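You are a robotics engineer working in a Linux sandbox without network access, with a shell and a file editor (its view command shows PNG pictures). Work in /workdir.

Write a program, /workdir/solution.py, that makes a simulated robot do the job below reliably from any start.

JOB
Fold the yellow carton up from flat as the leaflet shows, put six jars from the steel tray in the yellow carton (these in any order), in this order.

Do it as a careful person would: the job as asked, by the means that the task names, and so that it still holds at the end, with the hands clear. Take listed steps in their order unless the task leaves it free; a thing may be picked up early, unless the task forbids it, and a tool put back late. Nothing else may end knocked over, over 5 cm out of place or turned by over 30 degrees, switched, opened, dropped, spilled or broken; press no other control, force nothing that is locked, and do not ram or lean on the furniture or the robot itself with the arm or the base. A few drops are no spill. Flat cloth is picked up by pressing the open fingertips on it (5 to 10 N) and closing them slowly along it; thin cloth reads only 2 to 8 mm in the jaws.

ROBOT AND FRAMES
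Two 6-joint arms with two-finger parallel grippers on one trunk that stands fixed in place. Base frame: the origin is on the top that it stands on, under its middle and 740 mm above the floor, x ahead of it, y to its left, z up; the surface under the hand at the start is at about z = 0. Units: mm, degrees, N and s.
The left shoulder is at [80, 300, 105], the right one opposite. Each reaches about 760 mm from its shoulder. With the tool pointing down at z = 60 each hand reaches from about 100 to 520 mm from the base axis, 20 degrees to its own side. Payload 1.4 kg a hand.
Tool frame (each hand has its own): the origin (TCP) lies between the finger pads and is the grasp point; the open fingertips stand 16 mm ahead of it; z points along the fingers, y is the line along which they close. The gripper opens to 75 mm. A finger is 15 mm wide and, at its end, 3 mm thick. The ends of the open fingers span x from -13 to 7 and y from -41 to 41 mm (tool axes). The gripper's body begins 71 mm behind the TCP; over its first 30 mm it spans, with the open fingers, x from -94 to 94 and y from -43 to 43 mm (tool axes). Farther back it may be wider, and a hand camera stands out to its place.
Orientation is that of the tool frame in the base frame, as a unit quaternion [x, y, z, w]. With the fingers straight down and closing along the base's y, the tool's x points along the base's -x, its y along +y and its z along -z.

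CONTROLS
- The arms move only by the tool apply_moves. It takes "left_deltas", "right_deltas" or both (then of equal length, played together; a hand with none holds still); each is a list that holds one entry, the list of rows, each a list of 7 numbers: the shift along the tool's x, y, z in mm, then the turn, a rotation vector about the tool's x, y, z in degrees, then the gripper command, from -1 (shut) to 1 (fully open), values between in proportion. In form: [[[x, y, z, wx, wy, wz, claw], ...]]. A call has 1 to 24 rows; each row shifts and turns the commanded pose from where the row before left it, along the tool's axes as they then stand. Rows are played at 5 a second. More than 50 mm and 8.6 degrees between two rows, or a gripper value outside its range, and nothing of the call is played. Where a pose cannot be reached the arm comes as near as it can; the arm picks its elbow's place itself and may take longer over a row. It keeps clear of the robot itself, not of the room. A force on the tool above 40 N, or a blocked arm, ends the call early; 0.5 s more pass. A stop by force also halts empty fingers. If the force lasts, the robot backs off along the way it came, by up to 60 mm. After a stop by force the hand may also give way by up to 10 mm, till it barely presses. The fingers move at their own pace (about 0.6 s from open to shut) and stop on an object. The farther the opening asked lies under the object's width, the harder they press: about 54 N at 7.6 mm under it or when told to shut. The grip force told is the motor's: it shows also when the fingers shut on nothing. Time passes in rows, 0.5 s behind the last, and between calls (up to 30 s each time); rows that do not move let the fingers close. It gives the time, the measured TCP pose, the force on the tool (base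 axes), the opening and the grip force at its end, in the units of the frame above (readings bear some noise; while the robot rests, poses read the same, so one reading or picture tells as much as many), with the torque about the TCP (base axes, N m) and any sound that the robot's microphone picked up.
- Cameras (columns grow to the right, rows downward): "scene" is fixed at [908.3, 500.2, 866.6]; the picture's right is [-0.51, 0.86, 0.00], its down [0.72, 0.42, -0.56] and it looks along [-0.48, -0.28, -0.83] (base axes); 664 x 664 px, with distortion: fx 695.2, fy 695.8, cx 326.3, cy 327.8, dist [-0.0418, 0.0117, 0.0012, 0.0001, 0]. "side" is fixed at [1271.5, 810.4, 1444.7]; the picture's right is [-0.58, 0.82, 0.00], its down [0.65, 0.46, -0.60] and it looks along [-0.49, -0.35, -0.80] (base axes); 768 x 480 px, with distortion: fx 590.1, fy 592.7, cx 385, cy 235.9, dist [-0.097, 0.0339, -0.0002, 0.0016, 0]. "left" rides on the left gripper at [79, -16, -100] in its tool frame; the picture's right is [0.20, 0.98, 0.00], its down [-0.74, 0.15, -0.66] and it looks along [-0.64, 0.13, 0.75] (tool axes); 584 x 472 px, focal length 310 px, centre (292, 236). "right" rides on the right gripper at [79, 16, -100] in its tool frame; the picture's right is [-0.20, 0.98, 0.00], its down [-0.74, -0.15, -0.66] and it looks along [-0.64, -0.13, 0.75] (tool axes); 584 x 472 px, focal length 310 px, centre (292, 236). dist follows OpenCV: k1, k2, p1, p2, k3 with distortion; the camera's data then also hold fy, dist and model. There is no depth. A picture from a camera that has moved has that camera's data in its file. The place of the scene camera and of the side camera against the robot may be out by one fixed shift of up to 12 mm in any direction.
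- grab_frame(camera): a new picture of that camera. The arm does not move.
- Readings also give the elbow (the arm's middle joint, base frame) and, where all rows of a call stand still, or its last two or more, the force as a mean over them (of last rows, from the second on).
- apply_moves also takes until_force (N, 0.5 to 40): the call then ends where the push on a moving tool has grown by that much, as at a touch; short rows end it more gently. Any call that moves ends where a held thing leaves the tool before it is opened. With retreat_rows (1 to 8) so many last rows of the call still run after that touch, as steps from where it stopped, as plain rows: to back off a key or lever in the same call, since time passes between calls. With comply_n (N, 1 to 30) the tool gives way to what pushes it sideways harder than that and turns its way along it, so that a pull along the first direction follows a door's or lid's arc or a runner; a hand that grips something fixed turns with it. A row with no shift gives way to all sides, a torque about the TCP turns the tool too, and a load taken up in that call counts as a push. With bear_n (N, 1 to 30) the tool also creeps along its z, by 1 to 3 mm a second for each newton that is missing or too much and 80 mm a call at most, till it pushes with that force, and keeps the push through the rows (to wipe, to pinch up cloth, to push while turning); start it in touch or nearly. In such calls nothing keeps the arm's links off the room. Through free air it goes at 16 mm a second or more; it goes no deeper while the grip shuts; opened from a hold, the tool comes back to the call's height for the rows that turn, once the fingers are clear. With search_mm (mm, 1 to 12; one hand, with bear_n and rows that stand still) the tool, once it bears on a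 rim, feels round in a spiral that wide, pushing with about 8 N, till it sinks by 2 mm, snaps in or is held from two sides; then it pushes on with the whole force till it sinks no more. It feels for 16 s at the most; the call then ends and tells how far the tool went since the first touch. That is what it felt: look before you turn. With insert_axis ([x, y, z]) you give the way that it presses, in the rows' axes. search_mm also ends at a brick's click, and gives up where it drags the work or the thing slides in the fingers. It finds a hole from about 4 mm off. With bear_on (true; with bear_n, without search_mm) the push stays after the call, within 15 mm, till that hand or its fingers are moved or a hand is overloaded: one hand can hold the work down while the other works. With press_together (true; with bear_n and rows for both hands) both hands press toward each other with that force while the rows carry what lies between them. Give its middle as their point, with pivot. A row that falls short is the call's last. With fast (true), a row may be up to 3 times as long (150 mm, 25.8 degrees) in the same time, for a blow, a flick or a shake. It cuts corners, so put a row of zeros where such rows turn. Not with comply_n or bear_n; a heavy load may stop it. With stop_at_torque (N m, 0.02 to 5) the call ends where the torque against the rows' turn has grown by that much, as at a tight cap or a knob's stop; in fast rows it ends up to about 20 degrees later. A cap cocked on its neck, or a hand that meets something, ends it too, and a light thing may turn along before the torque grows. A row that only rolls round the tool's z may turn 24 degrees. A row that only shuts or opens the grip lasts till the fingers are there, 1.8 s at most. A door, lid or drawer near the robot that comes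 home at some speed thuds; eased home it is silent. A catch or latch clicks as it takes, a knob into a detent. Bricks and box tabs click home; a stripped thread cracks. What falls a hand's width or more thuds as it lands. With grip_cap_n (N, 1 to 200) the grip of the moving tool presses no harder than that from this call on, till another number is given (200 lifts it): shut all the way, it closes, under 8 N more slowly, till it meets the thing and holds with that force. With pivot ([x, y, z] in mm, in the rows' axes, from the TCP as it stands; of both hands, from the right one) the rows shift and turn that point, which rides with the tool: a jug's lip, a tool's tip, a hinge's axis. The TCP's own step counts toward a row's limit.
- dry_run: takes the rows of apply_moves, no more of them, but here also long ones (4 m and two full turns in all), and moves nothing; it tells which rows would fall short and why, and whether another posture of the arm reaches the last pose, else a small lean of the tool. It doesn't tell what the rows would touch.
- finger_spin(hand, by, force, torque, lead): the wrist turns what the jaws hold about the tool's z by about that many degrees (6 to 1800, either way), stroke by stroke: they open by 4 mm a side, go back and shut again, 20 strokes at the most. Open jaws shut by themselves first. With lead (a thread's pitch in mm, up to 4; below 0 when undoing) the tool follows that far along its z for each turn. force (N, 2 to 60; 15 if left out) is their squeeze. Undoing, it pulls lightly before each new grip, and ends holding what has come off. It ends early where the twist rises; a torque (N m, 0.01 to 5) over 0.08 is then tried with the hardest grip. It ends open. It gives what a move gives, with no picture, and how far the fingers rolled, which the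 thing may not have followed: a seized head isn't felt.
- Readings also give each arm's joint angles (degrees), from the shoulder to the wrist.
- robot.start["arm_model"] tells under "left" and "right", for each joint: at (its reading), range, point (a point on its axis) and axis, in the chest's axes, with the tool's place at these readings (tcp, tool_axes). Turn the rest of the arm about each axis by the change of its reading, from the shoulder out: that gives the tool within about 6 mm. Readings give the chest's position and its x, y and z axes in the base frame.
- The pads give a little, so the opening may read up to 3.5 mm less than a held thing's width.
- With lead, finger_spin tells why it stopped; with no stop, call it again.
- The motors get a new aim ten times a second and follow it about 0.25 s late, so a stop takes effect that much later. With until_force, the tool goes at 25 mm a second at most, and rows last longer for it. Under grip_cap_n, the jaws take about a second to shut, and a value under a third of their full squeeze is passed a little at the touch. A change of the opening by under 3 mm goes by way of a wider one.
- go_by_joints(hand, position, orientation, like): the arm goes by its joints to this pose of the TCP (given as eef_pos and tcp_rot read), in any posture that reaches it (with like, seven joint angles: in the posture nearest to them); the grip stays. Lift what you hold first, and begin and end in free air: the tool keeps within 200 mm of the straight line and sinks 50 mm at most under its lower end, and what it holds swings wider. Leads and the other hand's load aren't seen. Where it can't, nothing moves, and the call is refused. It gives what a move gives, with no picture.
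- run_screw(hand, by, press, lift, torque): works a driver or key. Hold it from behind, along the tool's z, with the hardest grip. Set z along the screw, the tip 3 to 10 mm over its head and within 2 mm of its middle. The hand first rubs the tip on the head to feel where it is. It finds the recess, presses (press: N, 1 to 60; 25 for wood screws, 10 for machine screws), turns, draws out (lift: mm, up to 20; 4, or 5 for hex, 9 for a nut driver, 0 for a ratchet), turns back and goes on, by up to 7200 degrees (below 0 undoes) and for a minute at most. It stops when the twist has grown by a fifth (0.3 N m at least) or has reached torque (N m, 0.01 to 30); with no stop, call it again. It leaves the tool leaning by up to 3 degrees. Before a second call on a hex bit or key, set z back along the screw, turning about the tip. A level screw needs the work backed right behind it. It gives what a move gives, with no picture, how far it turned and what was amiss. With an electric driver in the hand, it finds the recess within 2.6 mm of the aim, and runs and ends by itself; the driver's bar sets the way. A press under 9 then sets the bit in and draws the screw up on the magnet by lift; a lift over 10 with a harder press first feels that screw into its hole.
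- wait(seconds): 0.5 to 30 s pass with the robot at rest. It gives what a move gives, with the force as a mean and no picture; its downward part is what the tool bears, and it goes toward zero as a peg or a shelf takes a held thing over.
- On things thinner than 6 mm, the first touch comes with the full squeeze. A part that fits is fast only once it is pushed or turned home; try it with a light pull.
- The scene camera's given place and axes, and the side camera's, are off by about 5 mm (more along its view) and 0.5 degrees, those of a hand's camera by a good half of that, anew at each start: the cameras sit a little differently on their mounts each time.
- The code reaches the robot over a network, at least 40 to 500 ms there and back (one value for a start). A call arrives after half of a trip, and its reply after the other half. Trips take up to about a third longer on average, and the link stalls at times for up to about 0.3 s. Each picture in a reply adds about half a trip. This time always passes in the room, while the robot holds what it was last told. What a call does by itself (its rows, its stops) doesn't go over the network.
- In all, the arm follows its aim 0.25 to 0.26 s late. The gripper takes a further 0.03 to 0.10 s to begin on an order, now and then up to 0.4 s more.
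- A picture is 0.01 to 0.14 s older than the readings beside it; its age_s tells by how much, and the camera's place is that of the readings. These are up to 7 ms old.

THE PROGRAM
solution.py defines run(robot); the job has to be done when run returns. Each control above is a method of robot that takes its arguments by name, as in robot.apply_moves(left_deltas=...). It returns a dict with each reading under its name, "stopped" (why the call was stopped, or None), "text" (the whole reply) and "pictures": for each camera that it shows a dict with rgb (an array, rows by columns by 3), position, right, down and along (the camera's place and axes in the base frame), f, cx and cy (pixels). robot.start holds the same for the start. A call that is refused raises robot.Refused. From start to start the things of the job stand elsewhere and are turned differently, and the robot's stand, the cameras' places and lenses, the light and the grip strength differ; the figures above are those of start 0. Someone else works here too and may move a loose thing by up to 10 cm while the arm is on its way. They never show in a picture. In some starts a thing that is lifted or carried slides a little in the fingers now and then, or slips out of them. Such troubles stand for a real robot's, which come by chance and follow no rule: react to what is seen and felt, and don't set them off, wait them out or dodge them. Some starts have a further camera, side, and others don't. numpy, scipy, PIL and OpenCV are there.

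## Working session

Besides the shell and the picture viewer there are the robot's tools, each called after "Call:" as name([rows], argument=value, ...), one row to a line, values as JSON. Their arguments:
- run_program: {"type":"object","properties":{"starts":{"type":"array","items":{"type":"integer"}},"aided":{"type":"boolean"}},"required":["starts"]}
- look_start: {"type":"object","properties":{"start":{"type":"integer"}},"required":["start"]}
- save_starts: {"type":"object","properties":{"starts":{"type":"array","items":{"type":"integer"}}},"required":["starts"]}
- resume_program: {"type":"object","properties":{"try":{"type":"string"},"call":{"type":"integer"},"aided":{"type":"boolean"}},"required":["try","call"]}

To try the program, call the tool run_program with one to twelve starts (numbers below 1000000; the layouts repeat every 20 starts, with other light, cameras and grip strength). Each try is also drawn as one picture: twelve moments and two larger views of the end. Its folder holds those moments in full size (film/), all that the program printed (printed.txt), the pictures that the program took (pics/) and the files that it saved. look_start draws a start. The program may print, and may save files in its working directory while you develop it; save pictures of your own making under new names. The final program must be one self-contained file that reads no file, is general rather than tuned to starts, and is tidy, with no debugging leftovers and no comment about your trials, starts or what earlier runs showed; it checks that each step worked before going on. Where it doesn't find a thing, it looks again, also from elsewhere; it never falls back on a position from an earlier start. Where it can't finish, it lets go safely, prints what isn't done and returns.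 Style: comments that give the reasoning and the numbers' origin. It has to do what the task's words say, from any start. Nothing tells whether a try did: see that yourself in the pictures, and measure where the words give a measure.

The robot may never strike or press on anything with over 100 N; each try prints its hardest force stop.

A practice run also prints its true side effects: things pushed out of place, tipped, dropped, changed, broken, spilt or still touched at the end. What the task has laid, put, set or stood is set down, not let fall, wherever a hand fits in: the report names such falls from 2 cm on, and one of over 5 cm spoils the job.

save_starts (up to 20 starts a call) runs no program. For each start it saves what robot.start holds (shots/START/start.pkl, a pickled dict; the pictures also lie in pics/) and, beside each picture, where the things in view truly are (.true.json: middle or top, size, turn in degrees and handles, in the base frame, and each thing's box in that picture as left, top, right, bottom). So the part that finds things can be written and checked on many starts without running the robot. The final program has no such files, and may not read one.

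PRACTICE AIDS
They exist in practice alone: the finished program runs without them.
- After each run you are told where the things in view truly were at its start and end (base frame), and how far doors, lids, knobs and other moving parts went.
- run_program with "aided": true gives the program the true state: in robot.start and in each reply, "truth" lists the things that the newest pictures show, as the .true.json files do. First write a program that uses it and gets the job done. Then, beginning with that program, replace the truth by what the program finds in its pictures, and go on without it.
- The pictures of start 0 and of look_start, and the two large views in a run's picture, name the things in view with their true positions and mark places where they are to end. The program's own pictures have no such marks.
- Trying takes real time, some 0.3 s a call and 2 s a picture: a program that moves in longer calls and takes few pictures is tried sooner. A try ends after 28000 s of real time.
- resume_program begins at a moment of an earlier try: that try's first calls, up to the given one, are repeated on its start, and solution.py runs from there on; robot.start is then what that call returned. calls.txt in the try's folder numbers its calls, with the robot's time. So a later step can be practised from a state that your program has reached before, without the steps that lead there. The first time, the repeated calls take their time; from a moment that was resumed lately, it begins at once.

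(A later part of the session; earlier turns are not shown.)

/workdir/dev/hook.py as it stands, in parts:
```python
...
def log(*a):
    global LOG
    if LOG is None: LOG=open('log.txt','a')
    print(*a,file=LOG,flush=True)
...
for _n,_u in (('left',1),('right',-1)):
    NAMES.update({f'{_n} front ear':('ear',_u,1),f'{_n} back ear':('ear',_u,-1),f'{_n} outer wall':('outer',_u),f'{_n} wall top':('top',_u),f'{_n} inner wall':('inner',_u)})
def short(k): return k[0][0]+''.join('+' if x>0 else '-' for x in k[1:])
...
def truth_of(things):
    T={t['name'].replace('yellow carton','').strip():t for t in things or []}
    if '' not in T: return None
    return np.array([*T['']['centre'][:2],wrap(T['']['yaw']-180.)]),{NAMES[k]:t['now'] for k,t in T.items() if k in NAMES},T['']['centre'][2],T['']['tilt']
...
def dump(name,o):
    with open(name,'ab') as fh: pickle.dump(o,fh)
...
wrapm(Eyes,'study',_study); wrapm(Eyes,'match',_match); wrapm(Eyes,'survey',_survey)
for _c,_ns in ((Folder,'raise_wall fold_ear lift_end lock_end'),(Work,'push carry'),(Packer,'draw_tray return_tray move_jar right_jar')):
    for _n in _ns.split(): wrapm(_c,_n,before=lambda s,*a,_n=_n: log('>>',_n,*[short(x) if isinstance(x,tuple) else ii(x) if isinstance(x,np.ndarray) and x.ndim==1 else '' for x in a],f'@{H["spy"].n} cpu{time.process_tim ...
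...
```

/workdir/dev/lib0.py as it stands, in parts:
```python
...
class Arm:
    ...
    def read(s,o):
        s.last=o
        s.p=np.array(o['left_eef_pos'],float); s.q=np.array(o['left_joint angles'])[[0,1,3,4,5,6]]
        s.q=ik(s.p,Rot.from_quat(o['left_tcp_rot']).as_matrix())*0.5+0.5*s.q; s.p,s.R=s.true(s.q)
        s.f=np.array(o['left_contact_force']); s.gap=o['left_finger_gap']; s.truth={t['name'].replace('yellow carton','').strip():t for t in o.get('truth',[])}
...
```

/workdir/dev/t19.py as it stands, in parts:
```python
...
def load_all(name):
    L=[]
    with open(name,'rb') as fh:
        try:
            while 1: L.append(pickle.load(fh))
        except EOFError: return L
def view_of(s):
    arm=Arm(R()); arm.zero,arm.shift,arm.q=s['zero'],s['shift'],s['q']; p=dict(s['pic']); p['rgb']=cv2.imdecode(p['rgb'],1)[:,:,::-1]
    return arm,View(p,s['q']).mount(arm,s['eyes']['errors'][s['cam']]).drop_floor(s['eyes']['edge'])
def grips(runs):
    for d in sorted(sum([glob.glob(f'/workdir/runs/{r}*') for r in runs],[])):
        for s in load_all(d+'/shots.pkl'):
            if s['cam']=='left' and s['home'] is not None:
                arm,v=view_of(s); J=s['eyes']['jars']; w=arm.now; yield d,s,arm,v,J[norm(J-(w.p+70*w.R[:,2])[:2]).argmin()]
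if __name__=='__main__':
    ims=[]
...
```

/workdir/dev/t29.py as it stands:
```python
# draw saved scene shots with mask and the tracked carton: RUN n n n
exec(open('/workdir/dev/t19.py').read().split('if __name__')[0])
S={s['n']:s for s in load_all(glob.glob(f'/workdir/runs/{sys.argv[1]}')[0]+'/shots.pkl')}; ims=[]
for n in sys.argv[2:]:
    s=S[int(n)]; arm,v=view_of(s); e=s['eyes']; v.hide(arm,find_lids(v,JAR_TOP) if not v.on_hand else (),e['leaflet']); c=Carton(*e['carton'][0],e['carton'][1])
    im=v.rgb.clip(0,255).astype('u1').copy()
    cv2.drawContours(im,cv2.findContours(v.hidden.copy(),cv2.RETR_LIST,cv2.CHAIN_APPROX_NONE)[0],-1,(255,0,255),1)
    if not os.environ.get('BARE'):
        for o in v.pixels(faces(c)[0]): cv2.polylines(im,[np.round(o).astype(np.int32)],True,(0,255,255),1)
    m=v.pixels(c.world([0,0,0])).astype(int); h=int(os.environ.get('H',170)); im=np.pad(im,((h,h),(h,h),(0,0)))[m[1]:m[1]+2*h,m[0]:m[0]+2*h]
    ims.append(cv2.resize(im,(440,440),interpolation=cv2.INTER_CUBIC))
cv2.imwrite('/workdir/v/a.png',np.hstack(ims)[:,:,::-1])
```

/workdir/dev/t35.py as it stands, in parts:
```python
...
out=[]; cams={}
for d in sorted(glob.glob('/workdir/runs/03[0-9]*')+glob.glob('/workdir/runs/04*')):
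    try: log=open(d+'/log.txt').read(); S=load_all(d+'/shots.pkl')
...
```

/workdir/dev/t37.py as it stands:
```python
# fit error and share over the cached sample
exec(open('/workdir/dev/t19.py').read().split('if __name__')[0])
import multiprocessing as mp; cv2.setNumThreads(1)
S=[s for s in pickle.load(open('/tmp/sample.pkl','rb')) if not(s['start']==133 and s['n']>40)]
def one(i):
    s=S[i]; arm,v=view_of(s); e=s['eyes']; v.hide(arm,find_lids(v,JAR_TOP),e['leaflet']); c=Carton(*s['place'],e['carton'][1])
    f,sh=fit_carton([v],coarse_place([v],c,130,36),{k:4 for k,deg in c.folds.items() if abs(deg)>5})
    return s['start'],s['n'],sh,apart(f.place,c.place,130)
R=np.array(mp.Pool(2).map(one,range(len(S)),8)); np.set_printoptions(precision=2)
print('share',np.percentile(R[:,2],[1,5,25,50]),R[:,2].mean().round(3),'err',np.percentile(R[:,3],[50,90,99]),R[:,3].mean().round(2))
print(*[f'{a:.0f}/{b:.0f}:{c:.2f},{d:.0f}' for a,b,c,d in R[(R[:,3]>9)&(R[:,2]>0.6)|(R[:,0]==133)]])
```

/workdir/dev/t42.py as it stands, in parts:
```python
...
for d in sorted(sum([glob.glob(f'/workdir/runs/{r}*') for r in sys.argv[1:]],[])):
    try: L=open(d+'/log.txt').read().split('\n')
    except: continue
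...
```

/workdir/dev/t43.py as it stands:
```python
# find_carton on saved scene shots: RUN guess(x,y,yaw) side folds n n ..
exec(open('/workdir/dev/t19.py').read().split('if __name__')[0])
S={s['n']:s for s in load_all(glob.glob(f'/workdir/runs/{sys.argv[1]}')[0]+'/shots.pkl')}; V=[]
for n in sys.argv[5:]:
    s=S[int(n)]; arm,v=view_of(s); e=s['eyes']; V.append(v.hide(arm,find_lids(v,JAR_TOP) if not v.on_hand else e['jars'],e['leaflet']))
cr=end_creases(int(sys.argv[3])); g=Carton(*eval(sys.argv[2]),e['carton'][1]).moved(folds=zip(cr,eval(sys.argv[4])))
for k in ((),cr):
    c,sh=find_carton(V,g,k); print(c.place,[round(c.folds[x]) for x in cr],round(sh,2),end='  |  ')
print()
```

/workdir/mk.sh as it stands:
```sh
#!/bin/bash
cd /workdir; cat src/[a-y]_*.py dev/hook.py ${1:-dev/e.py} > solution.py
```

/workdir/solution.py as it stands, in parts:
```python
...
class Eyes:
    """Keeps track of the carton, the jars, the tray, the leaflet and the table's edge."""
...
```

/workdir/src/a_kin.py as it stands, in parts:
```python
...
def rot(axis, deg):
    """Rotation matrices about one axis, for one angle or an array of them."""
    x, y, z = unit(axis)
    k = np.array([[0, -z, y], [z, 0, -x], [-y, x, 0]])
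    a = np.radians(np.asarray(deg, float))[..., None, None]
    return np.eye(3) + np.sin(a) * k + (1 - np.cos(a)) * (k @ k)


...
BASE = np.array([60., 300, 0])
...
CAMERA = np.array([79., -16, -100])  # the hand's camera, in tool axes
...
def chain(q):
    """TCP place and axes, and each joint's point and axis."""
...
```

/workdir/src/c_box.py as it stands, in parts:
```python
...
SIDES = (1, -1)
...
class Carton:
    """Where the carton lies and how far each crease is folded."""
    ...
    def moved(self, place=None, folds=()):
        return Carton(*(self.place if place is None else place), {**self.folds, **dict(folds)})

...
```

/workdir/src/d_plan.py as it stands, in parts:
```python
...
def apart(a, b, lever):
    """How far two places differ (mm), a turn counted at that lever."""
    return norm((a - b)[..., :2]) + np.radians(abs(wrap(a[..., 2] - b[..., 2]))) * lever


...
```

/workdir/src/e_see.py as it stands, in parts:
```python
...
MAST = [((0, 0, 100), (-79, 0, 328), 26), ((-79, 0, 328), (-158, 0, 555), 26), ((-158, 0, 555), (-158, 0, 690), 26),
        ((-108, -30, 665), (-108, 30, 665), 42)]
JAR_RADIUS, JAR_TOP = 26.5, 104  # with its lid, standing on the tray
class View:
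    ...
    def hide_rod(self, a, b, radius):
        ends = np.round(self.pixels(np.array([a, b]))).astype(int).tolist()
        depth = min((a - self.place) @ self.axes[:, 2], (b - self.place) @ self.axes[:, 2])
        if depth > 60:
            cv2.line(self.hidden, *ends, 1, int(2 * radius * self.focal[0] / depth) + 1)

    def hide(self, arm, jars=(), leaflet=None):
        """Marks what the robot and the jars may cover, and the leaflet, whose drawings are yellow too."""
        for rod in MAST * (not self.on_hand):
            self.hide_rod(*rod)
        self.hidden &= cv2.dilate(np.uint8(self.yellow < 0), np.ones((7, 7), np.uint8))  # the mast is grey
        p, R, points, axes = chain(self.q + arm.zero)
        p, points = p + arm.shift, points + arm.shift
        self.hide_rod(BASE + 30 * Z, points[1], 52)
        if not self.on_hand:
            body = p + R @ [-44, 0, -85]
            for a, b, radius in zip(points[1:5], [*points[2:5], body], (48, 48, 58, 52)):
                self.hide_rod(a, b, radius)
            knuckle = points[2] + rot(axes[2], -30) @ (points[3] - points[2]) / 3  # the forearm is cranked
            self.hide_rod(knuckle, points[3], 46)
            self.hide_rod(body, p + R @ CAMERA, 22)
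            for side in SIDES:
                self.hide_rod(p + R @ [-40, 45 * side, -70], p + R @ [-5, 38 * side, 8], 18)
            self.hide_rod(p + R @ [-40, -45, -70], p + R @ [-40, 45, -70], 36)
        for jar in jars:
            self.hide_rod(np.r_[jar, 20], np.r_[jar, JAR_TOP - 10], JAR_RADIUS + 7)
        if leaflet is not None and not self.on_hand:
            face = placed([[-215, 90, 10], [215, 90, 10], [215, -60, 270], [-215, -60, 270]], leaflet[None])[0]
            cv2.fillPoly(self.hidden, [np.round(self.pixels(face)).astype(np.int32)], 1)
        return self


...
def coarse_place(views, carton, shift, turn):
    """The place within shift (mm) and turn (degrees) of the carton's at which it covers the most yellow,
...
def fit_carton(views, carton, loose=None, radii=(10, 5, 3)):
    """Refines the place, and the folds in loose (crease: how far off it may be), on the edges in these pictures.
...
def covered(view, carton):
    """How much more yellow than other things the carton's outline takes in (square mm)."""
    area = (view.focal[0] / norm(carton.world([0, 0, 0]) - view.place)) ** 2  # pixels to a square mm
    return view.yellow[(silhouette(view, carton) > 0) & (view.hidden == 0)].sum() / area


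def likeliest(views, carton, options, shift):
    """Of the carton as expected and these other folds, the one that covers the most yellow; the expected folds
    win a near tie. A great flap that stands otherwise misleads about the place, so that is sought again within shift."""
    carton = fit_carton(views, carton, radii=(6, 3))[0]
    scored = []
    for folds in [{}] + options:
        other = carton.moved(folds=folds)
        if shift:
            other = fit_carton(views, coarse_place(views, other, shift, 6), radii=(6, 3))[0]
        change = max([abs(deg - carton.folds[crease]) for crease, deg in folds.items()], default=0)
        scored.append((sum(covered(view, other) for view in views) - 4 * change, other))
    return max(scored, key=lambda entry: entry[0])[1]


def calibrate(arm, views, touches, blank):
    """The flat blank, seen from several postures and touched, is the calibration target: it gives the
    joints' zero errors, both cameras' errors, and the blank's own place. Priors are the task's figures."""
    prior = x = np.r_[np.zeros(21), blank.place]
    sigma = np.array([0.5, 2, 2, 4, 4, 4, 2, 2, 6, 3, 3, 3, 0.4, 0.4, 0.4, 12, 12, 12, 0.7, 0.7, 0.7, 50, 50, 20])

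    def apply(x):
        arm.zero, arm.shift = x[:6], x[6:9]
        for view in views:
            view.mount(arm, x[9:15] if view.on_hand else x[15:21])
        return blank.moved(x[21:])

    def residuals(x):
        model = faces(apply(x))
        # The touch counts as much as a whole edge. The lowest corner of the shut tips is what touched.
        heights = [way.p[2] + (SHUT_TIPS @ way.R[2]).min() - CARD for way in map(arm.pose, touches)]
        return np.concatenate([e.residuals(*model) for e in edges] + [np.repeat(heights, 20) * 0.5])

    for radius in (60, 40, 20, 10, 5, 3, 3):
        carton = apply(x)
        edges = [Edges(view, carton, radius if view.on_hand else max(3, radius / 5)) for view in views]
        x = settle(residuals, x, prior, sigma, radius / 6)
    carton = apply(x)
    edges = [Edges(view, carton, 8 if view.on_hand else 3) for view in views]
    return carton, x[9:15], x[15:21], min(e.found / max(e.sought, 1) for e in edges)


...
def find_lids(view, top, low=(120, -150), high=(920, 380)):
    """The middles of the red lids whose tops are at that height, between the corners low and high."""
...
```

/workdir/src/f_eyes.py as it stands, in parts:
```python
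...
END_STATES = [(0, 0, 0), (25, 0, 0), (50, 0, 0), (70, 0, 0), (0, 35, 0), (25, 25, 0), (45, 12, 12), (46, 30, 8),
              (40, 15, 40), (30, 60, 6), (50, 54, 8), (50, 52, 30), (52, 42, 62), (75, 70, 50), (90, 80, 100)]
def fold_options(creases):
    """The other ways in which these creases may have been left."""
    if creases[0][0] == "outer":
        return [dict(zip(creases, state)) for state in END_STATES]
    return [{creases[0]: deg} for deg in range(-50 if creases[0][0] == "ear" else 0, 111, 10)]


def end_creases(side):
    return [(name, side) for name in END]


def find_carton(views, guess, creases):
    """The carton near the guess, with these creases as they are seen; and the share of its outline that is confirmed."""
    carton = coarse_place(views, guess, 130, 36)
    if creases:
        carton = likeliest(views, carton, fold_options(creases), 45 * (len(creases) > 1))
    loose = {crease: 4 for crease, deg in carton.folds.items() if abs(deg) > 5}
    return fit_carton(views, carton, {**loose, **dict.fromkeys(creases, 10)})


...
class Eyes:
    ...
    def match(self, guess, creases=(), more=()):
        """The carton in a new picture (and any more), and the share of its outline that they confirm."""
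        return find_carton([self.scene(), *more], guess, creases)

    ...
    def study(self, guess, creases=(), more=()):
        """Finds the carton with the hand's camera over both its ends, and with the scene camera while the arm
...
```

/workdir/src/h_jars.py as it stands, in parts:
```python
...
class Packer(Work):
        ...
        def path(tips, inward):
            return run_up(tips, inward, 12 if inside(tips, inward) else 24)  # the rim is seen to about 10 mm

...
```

```bash
cd /workdir && H=200 python3 dev/t29.py 043_start188 113 && cp v/a.png v/b.png && BARE=1 H=200 python3 dev/t29.py 038_start135 262 260 && python3 -c "
import cv2,numpy as np
cv2.imwrite('v/a.png',np.hstack([cv2.imread('v/b.png'),cv2.imread('v/a.png')]))"
```

```text
Traceback (most recent call last):
  File "/workdir/dev/t29.py", line 11, in <module>
    ims.append(cv2.resize(im,(440,440),interpolation=cv2.INTER_CUBIC))
               ~~~~~~~~~~^^^^^^^^^^^^^^^^^^^^^^^^^^^^^^^^^^^^^^^^^^^^
cv2.error: OpenCV(4.12.0) /io/opencv/modules/imgproc/src/resize.cpp:4208: error: (-215:Assertion failed) !ssize.empty() in function 'resize'
```

View /workdir/v/a.png

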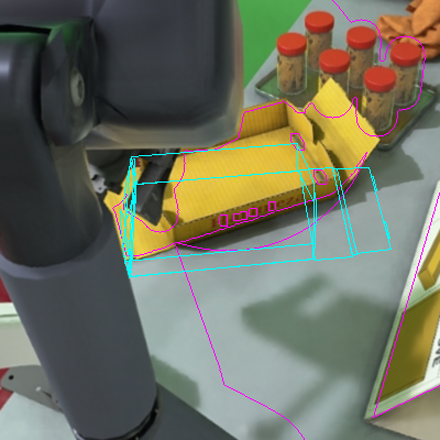

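```bash
cd /workdir && python3 - <<'E'
p='src/e_see.py'; s=open(p).read()
s=s.replace('''        self.hidden &= cv2.dilate(np.uint8(self.yellow < 0), np.ones((7, 7), np.uint8))  # the mast is grey
''','''        # So near to the camera, the mast's place in the picture is known only roughly; it is the broad dark part there.
        dark = (self.light < np.percentile(self.light[::4, ::4], 85) - 0.45) & (self.yellow < 0)
        self.hidden &= ndimage.maximum_filter(ndimage.minimum_filter(dark, 9), 19)
''')
open(p,'w').write(s)
E
H=200 BARE=1 python3 dev/t29.py 043_start188 113 103 && cp v/a.png v/b.png && BARE=1 H=200 python3 dev/t29.py 038_start135 262 && python3 -c "
import cv2,numpy as np
cv2.imwrite('v/a.png',np.hstack([cv2.imread('v/b.png'),cv2.imread('v/a.png')]))"; python3 dev/t43.py 043_start188 379,263,-61 -1 52,0,0 103;  python3 dev/t43.py 043_start188 460,280,135 -1 90,80,100 111 113
```

```text
[377. 268. -61.] [52, 0, 0] 0.99  |  [377. 268. -61.] [52, 0, 0] 0.99  |  
[510. 252. 140.] [90, 79, 99] 0.13  |  [462. 280. 135.] [50, 1, 1] 0.89  |  
```

View /workdir/v/a.png

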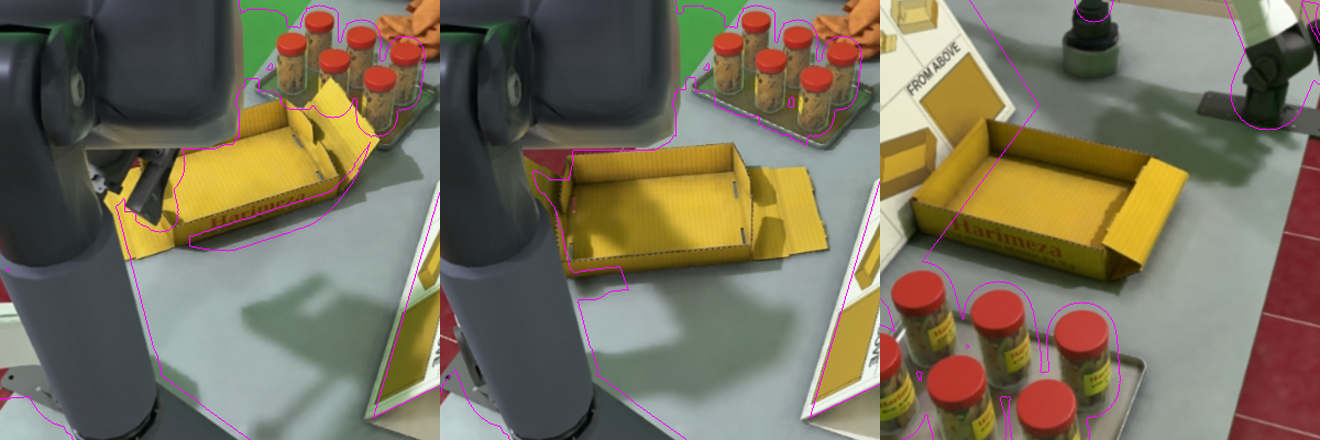

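```bash
cd /workdir && python3 - <<'E'
p='src/e_see.py'; s=open(p).read()
old=s[s.index("    def hide(self"):s.index("        for jar in jars:\n            self.hide_rod")]
new='''    def hide_mast(self):
        """So near to the camera, its place in the picture is known only roughly; it is the broad dark part there."""
        for rod in MAST:
            self.hide_rod(*rod)
        dark = (self.light < np.percentile(self.light[::4, ::4], 85) - 0.45) & (self.yellow < 0)
        self.hidden &= ndimage.maximum_filter(ndimage.minimum_filter(dark, 15), 25)

    def hide(self, arm, jars=(), leaflet=None):
        """Marks what the robot and the jars may cover, and the leaflet, whose drawings are yellow too."""
        p, R, points, axes = chain(self.q + arm.zero)
        p, points = p + arm.shift, points + arm.shift
        if not self.on_hand:
            self.hide_mast()
            body = p + R @ [-44, 0, -85]
            for a, b, radius in zip(points[1:5], [*points[2:5], body], (48, 48, 58, 52)):
                self.hide_rod(a, b, radius)
            knuckle = points[2] + rot(axes[2], -30) @ (points[3] - points[2]) / 3  # the forearm is cranked
            self.hide_rod(knuckle, points[3], 46)
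            self.hide_rod(body, p + R @ CAMERA, 22)
            for side in SIDES:
                self.hide_rod(p + R @ [-40, 45 * side, -70], p + R @ [-5, 38 * side, 8], 18)
            self.hide_rod(p + R @ [-40, -45, -70], p + R @ [-40, 45, -70], 36)
        self.hide_rod(BASE + 30 * Z, points[1], 52)
'''
open(p,'w').write(s.replace(old,new))
E
cat > dev/t44.py <<'E'
# replay of the looks at an end: scores of all the options, then which weight of the share picks best
exec(open('/workdir/dev/t19.py').read().split('if __name__')[0])
import re,multiprocessing as mp; cv2.setNumThreads(1)
NAMES={}
for _n,_u in (('left',1),('right',-1)): NAMES.update({f'{_n} outer wall':('outer',_u),f'{_n} wall top':('top',_u),f'{_n} inner wall':('inner',_u)})
def one(d):
    out=[]
    try: L=open(d+'/log.txt').read().split('\n'); S={s['n']:s for s in load_all(d+'/shots.pkl')}
    except Exception: return out
    step=None; last=-9
    for l in L:
        if m:=re.match(r'>> (lift_end|lock_end|raise_wall|fold_ear) \w([+-])',l): step=m[1],int(m[2]+'1')
        m=re.match(r'\s+(\d+) see (\S+) (\S.*)sh[\d.]+ j\d moved(\S+) \S+ err(\S+)',l)
        if not m or step[0] not in('lift_end','lock_end'): continue
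        n=int(m[1]); skip=n-last<3; last=n
        if skip: continue
        see,mv,er=(np.array(eval(m[k]),float) for k in(2,4,5)); s=S[n]; cr=end_creases(step[1]); V=[]
        for t in [s]+[S[n-2]] if n-2 in S and S[n-2]['cam']=='left' else [s]:
            arm,v=view_of(t); e=t['eyes']; V.append(v.hide(arm,find_lids(v,JAR_TOP) if not v.on_hand else e['jars'],e['leaflet']))
        g=Carton(*(see-mv),e['carton'][1]); g=g.moved(folds={cr[0]:52} if step[0]=='lift_end' else zip(cr,END_STATES[-1 if len(V)==1 else -4]))
        T={NAMES[k]:t['now'] for t in s['truth'] if (k:=t['name'].replace('yellow carton','').strip()) in NAMES}
        c=fit_carton(V,coarse_place(V,g,130,36),radii=(6,3))[0]; R=[]
        for f in [{}]+fold_options(cr):
            o,sh=fit_carton(V,coarse_place(V,c.moved(folds=f),45,6),radii=(6,3))
            R.append((sum(covered(v,o) for v in V),max([abs(x-c.folds[k]) for k,x in f.items()],default=0),sh,apart(o.place,g.place,130),apart(o.place,see-er,130),max([abs(o.folds[k]-T[k]) for k in cr if k in T],default=0)))
        out.append((d[-12:],n,np.array(R)))
    return out
if not os.path.exists('/tmp/t44.pkl'): pickle.dump(sum(mp.Pool(2).map(one,sorted(glob.glob('/workdir/runs/03[4-9]*')+glob.glob('/workdir/runs/04*')),1),[]),open('/tmp/t44.pkl','wb'))
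D=pickle.load(open('/tmp/t44.pkl','rb')); print(len(D))
for ws,wm in ((0,0),(5000,0),(15000,0),(0,30),(5000,30),(15000,30),(15000,100)):
    bad=[]
    for d,n,R in D:
        r=R[(R[:,0]-4*R[:,1]+ws*R[:,2]-wm*R[:,3]).argmax()]
        if r[4]>14 or r[5]>25: bad.append(f'{d.replace("_start",":")}@{n}({r[4]:.0f},{r[5]:.0f})')
    print(ws,wm,len(bad),*bad)
E
time python3 dev/t44.py
```

```text
254
0 0 10 /034:51@138(11,55) /034:87@150(9,56) 038:117@153(14,20) 038:135@241(58,57) 038:135@262(56,56) 038:135@287(3,38) 043:133@106(74,50) 043:133@129(75,52) 043:133@148(686,0) 043:188@136(184,0)
5000 0 12 /034:50@148(6,49) /034:87@150(9,56) 037:115@138(10,49) 037:121@184(2,56) 038:117@153(14,20) 038:135@241(58,57) 038:135@262(57,21) 043:133@106(74,50) 043:133@129(75,52) 043:133@148(686,0) 043:176@140(7,49) 043:188@136(184,0)
15000 0 13 /034:50@148(6,49) /034:87@150(9,56) 037:115@138(10,49) 037:121@184(2,56) 037:126@140(3,48) 037:128@144(4,48) 038:117@153(14,20) 038:117@265(2,38) 043:133@106(25,59) 043:133@129(75,52) 043:133@148(686,0) 043:176@140(7,49) 043:188@136(184,0)
0 30 6 /034:87@150(9,56) 038:117@153(14,20) 038:135@287(3,38) 043:133@129(18,40) 043:133@148(686,0) 043:188@136(184,0)
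5000 30 5 037:121@184(2,56) 038:117@153(14,20) 043:133@129(18,40) 043:133@148(686,0) 043:188@136(184,0)
15000 30 9 /034:50@148(6,49) 037:115@138(10,49) 037:121@184(2,56) 037:126@140(3,48) 038:117@265(2,38) 043:133@129(75,52) 043:133@148(686,0) 043:176@140(7,49) 043:188@136(184,0)
15000 100 8 037:115@138(10,49) 037:121@184(2,56) 037:126@140(3,48) 038:117@265(2,38) 038:135@241(31,23) 043:133@129(18,40) 043:133@148(686,0) 043:188@136(184,0)
real	1m10.797s
user	2m15.578s
sys	0m3.260s
```

```bash
cd /workdir && sed -i 's/for ws,wm in (.*):/for ws,wm in ((2500,30),(2500,45),(0,45),(1500,20)):/' dev/t44.py && python3 dev/t44.py && python3 - <<'E'
p='src/e_see.py'; s=open(p).read()
old=s[s.index("def likeliest(views"):s.index("def calibrate")]
new='''def likeliest(views, carton, guess, options, shift):
    """Of the carton and its like with these other folds, the one that covers the most yellow and fits the outline best;
    a near tie goes to the one nearer the guess. A great flap that stands otherwise misleads about the place,
    so that is sought again within shift."""
    carton = fit_carton(views, carton, radii=(6, 3))[0]
    scored = []
    for folds in [{}] + options:
        other, share = carton.moved(folds=folds), 0
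        if shift:
            other, share = fit_carton(views, coarse_place(views, other, shift, 6), radii=(6, 3))
        bent = max([abs(deg - guess.folds[crease]) for crease, deg in folds.items()], default=0)
        doubt = 4 * bent + 30 * apart(other.place, guess.place, 130)
        scored.append((sum(covered(view, other) for view in views) + 2500 * share - doubt, other))
    return max(scored, key=lambda entry: entry[0])[1]


'''
open(p,'w').write(s.replace(old,new))
p='src/f_eyes.py'; s=open(p).read()
open(p,'w').write(s.replace("likeliest(views, carton, fold_options","likeliest(views, carton, guess, fold_options"))
E
cat dev/inj.py | head -50; sed -n 1,12p dev/mock.py | cut -c1-200; tail -8 dev/mock.py | cut -c1-200; ls /tmp/sample.pkl && python3 dev/t37.py
```

```text
254
2500 30 5 /034:87@150(9,56) 038:117@153(14,20) 043:133@129(18,40) 043:133@148(686,0) 043:188@136(184,0)
2500 45 4 038:117@153(14,20) 043:133@129(18,40) 043:133@148(686,0) 043:188@136(184,0)
0 45 5 038:117@153(14,20) 038:135@287(3,38) 043:133@129(18,40) 043:133@148(686,0) 043:188@136(184,0)
1500 20 5 /034:87@150(9,56) 038:117@153(14,20) 043:133@129(18,40) 043:133@148(686,0) 043:188@136(184,0)

_play=Arm.play; DROPS=[]; SW=[]
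def _dropping(s,ways,*a,**k):
    seed=int(abs(s.zero).sum()*1e4)
    if sys._getframe(1).f_code.co_name=='move_jar' and len(ways)==14 and ways[0].gap==0:
        DROPS.append(0); rng=np.random.default_rng(seed+len(DROPS))
        if len(DROPS)==1+seed%6:
            n=int(rng.integers(2,14)); log('  INJECT drop at',n,ii(ways[n].p))
            _play(s,ways[:n]+[w.but(gap=66) for w in (ways+ways[-1:]*2)[n:n+3]]); return False
    if H.get('end') and len(ways) in (14,15) and abs((ways[-1].gap or 0)-14)<0.5:
        SW.append(len(ways))
        if SW.count(14)==1+seed%2:
            log('  INJECT jam'); _play(s,ways[:len(ways)-12],*a,**k); return False
    return _play(s,ways,*a,**k)
Arm.play=_dropping
# kinematic mock: perfect eyes, things do as planned
import sys,os,pickle,json
os.environ['OPENBLAS_NUM_THREADS']='1'
import numpy as np,cv2
from scipy.spatial.transform import Rotation as Rot
src=open('/workdir/solution.py').read()
for st in eval('np.r_['+sys.argv[1]+']'):
    os.makedirs(f'/tmp/mock/{st}',exist_ok=True); os.chdir(f'/tmp/mock/{st}'); os.system('rm -f *')
    G={}; exec(compile(src,'/workdir/solution.py','exec'),G); G['dump']=lambda *a:0; t0=G['time'].process_time()
    d=pickle.load(open(f'/workdir/shots/{st}/start.pkl','rb')); T=sum([json.load(open(f'/workdir/shots/{st}/pics/000_{c}.true.json'))['things'] for c in ('scene','side')],[])
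    E=G['Eyes']; H=G['H']; rng=np.random.default_rng(st+100*int(os.environ.get('SEED',0))); noise=float(os.environ.get('NOISE',0))
    class W: pass
                elif s.held is None and dist.min()<5 and 80<s.p[2]<100: s.held=dist.argmin()
            s.o=dict(s.o); s.o.update({'text':'heard: click' if k.get('grip_cap_n')==10 else '','left_eef_pos':s.p+[0,0,max(0,19-s.p[2]) if s.o['clock']<8 else 0],'left_tcp_rot':Rot.from_matrix(s.R).a
        def grab_frame(s,camera): return dict(s.o,pictures={camera:render(camera,s)})
        def wait(s,seconds): s.o['clock']+=seconds; return s.o
    r=R(); G['run'](r)
    t=open('log.txt').read(); L=t.split('\n')
    ab={'push':'P','carry':'C','raise_wall':'w','fold_ear':'e','lift_end':'l','lock_end':'k','draw_tray':'T','return_tray':'R'}
    print(st,f"{r.o['clock']:.0f}s cpu{G['time'].process_time()-t0:.0f}",''.join(ab.get(l.split()[1],'') if l.startswith('>>') else ' '+'/'.join(l.split()[2:5:2]) if 'plan room' in l else '!' if 'TROU
/tmp/sample.pkl
share [0.78 0.89 0.97 0.99] 0.975 err [1.82 3.32 6.5 ] 2.02
10/115:0.84,11 7/52:0.98,13 133/20:0.96,2 133/24:0.95,6 133/26:0.91,5 133/28:0.96,4 133/30:0.95,6 133/32:0.75,5 133/34:0.90,5 133/36:0.95,6 133/38:0.93,5
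```

```bash
cd /workdir && sed -i 's/doubt = 4 \* bent + 30 \* apart/doubt = 4 * bent + 40 * apart/' src/e_see.py && cat > dev/st.py <<'E'

_look=Eyes.look; LK=[]
def _studying(s,guess,creases=(),more=()):
    LK.append(0); seed=int(abs(s.arm.zero).sum()*1e4)
    if (len(LK)+seed)%4==0: s.match(guess,creases,more); s.study(guess,creases,more)
    else: _look(s,guess,creases,more)
Eyes.look=_studying
E
./mk.sh dev/st.py; python3 -m py_compile solution.py; timeout 500 python3 dev/mock.py 3 | cut -c1-400; grep -A1 "study" /tmp/mock/3/log.txt | grep see | cut -c1-150
```

```text
3 498s cpu35 wPwC!eeC!eelC!lCkC!kCT! 10/20 10/25 10/30 10/35! 9/40 10/45R! ok
  46 see [339,260,-135]  sh0.99 j6 moved[-1,0,0] 0.6s 
  85 see [339,280,-90] w+81 w-82 e++82 e-+85 sh0.97 j6 moved[0,0,0] 0.7s 
  124 see [379,261,-60] w+81 w-82 e++83 e+-84 e-+86 e--82 o-53 sh0.98 j6 moved[0,0,0] 1.7s 
  166 see [349,230,90] w+81 w-81 e++83 e+-83 e-+85 e--85 o+89 t+80 i+100 o-52 sh0.97 j6 moved[8,25,0] 1.7s 
  201 see [349,230,-90]  sh0.89 j6 moved[0,0,0] 0.7s 
  245 see [349,230,-90]  sh0.91 j6 moved[0,0,0] 0.8s 
  278 see [349,230,-90]  sh0.89 j6 moved[0,0,0] 0.7s 
```

Call:
save_starts(starts=[220,221,222,223,224,225,226,227,228,229,230,231,232,233,234,235,236,237,238,239])

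```text
shots/220: start.pkl, pics/000_scene.true.json, pics/000_right.true.json, pics/000_left.true.json, pics/000_side.true.json
shots/221: start.pkl, pics/000_scene.true.json, pics/000_right.true.json, pics/000_left.true.json, pics/000_side.true.json
shots/222: start.pkl, pics/000_scene.true.json, pics/000_right.true.json, pics/000_left.true.json, pics/000_side.true.json
shots/223: start.pkl, pics/000_scene.true.json, pics/000_right.true.json, pics/000_left.true.json, pics/000_side.true.json
shots/224: start.pkl, pics/000_scene.true.json, pics/000_right.true.json, pics/000_left.true.json, pics/000_side.true.json
shots/225: start.pkl, pics/000_scene.true.json, pics/000_right.true.json, pics/000_left.true.json, pics/000_side.true.json
shots/226: start.pkl, pics/000_scene.true.json, pics/000_right.true.json, pics/000_left.true.json, pics/000_side.true.json
shots/227: start.pkl, pics/000_scene.true.json, pics/000_right.true.json, pics/000_left.true.json, pics/000_side.true.json
shots/228: start.pkl, pics/000_scene.true.json, pics/000_right.true.json, pics/000_left.true.json, pics/000_side.true.json
shots/229: start.pkl, pics/000_scene.true.json, pics/000_right.true.json, pics/000_left.true.json, pics/000_side.true.json
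shots/230: start.pkl, pics/000_scene.true.json, pics/000_right.true.json, pics/000_left.true.json, pics/000_side.true.json
shots/231: start.pkl, pics/000_scene.true.json, pics/000_right.true.json, pics/000_left.true.json, pics/000_side.true.json
shots/232: start.pkl, pics/000_scene.true.json, pics/000_right.true.json, pics/000_left.true.json, pics/000_side.true.json
shots/233: start.pkl, pics/000_scene.true.json, pics/000_right.true.json, pics/000_left.true.json, pics/000_side.true.json
shots/234: start.pkl, pics/000_scene.true.json, pics/000_right.true.json, pics/000_left.true.json, pics/000_side.true.json
shots/235: start.pkl, pics/000_scene.true.json, pics/000_right.true.json, pics/000_left.true.json, pics/000_side.true.json
shots/236: start.pkl, pics/000_scene.true.json, pics/000_right.true.json, pics/000_left.true.json, pics/000_side.true.json
shots/237: start.pkl, pics/000_scene.true.json, pics/000_right.true.json, pics/000_left.true.json, pics/000_side.true.json
shots/238: start.pkl, pics/000_scene.true.json, pics/000_right.true.json, pics/000_left.true.json, pics/000_side.true.json
shots/239: start.pkl, pics/000_scene.true.json, pics/000_right.true.json, pics/000_left.true.json, pics/000_side.true.json
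```

```bash
cd /workdir; python3 dev/t38.py 220:240; python3 dev/t38.py 188,192
```

```text
220 [10, 5, 7] 0.71 0.61 [3, -17, 1] 6 6 16 14 197 True
223 [10, 5, 9] 0.69 0.68 [-9, 7, 0] 6 6 10 9 213 True
224 [9, 4, 9] 0.7 0.82 [0, 3, 0] 6 6 2 1 154 True
228 [12, 10, 9] 0.59 0.99 [-8, 7, -1] 6 6 8 7 208 True
238 [10, 5, 7] 0.63 0.74 [-8, -4, 1] 6 6 7 7 208 True
188 [-3, -1, 8] 0.62 1.0 [3, 5, 0] 6 6 8 7 227 True
192 [-3, -2, 7] 0.69 0.98 [11, 15, 1] 6 6 25 22 200 True
```

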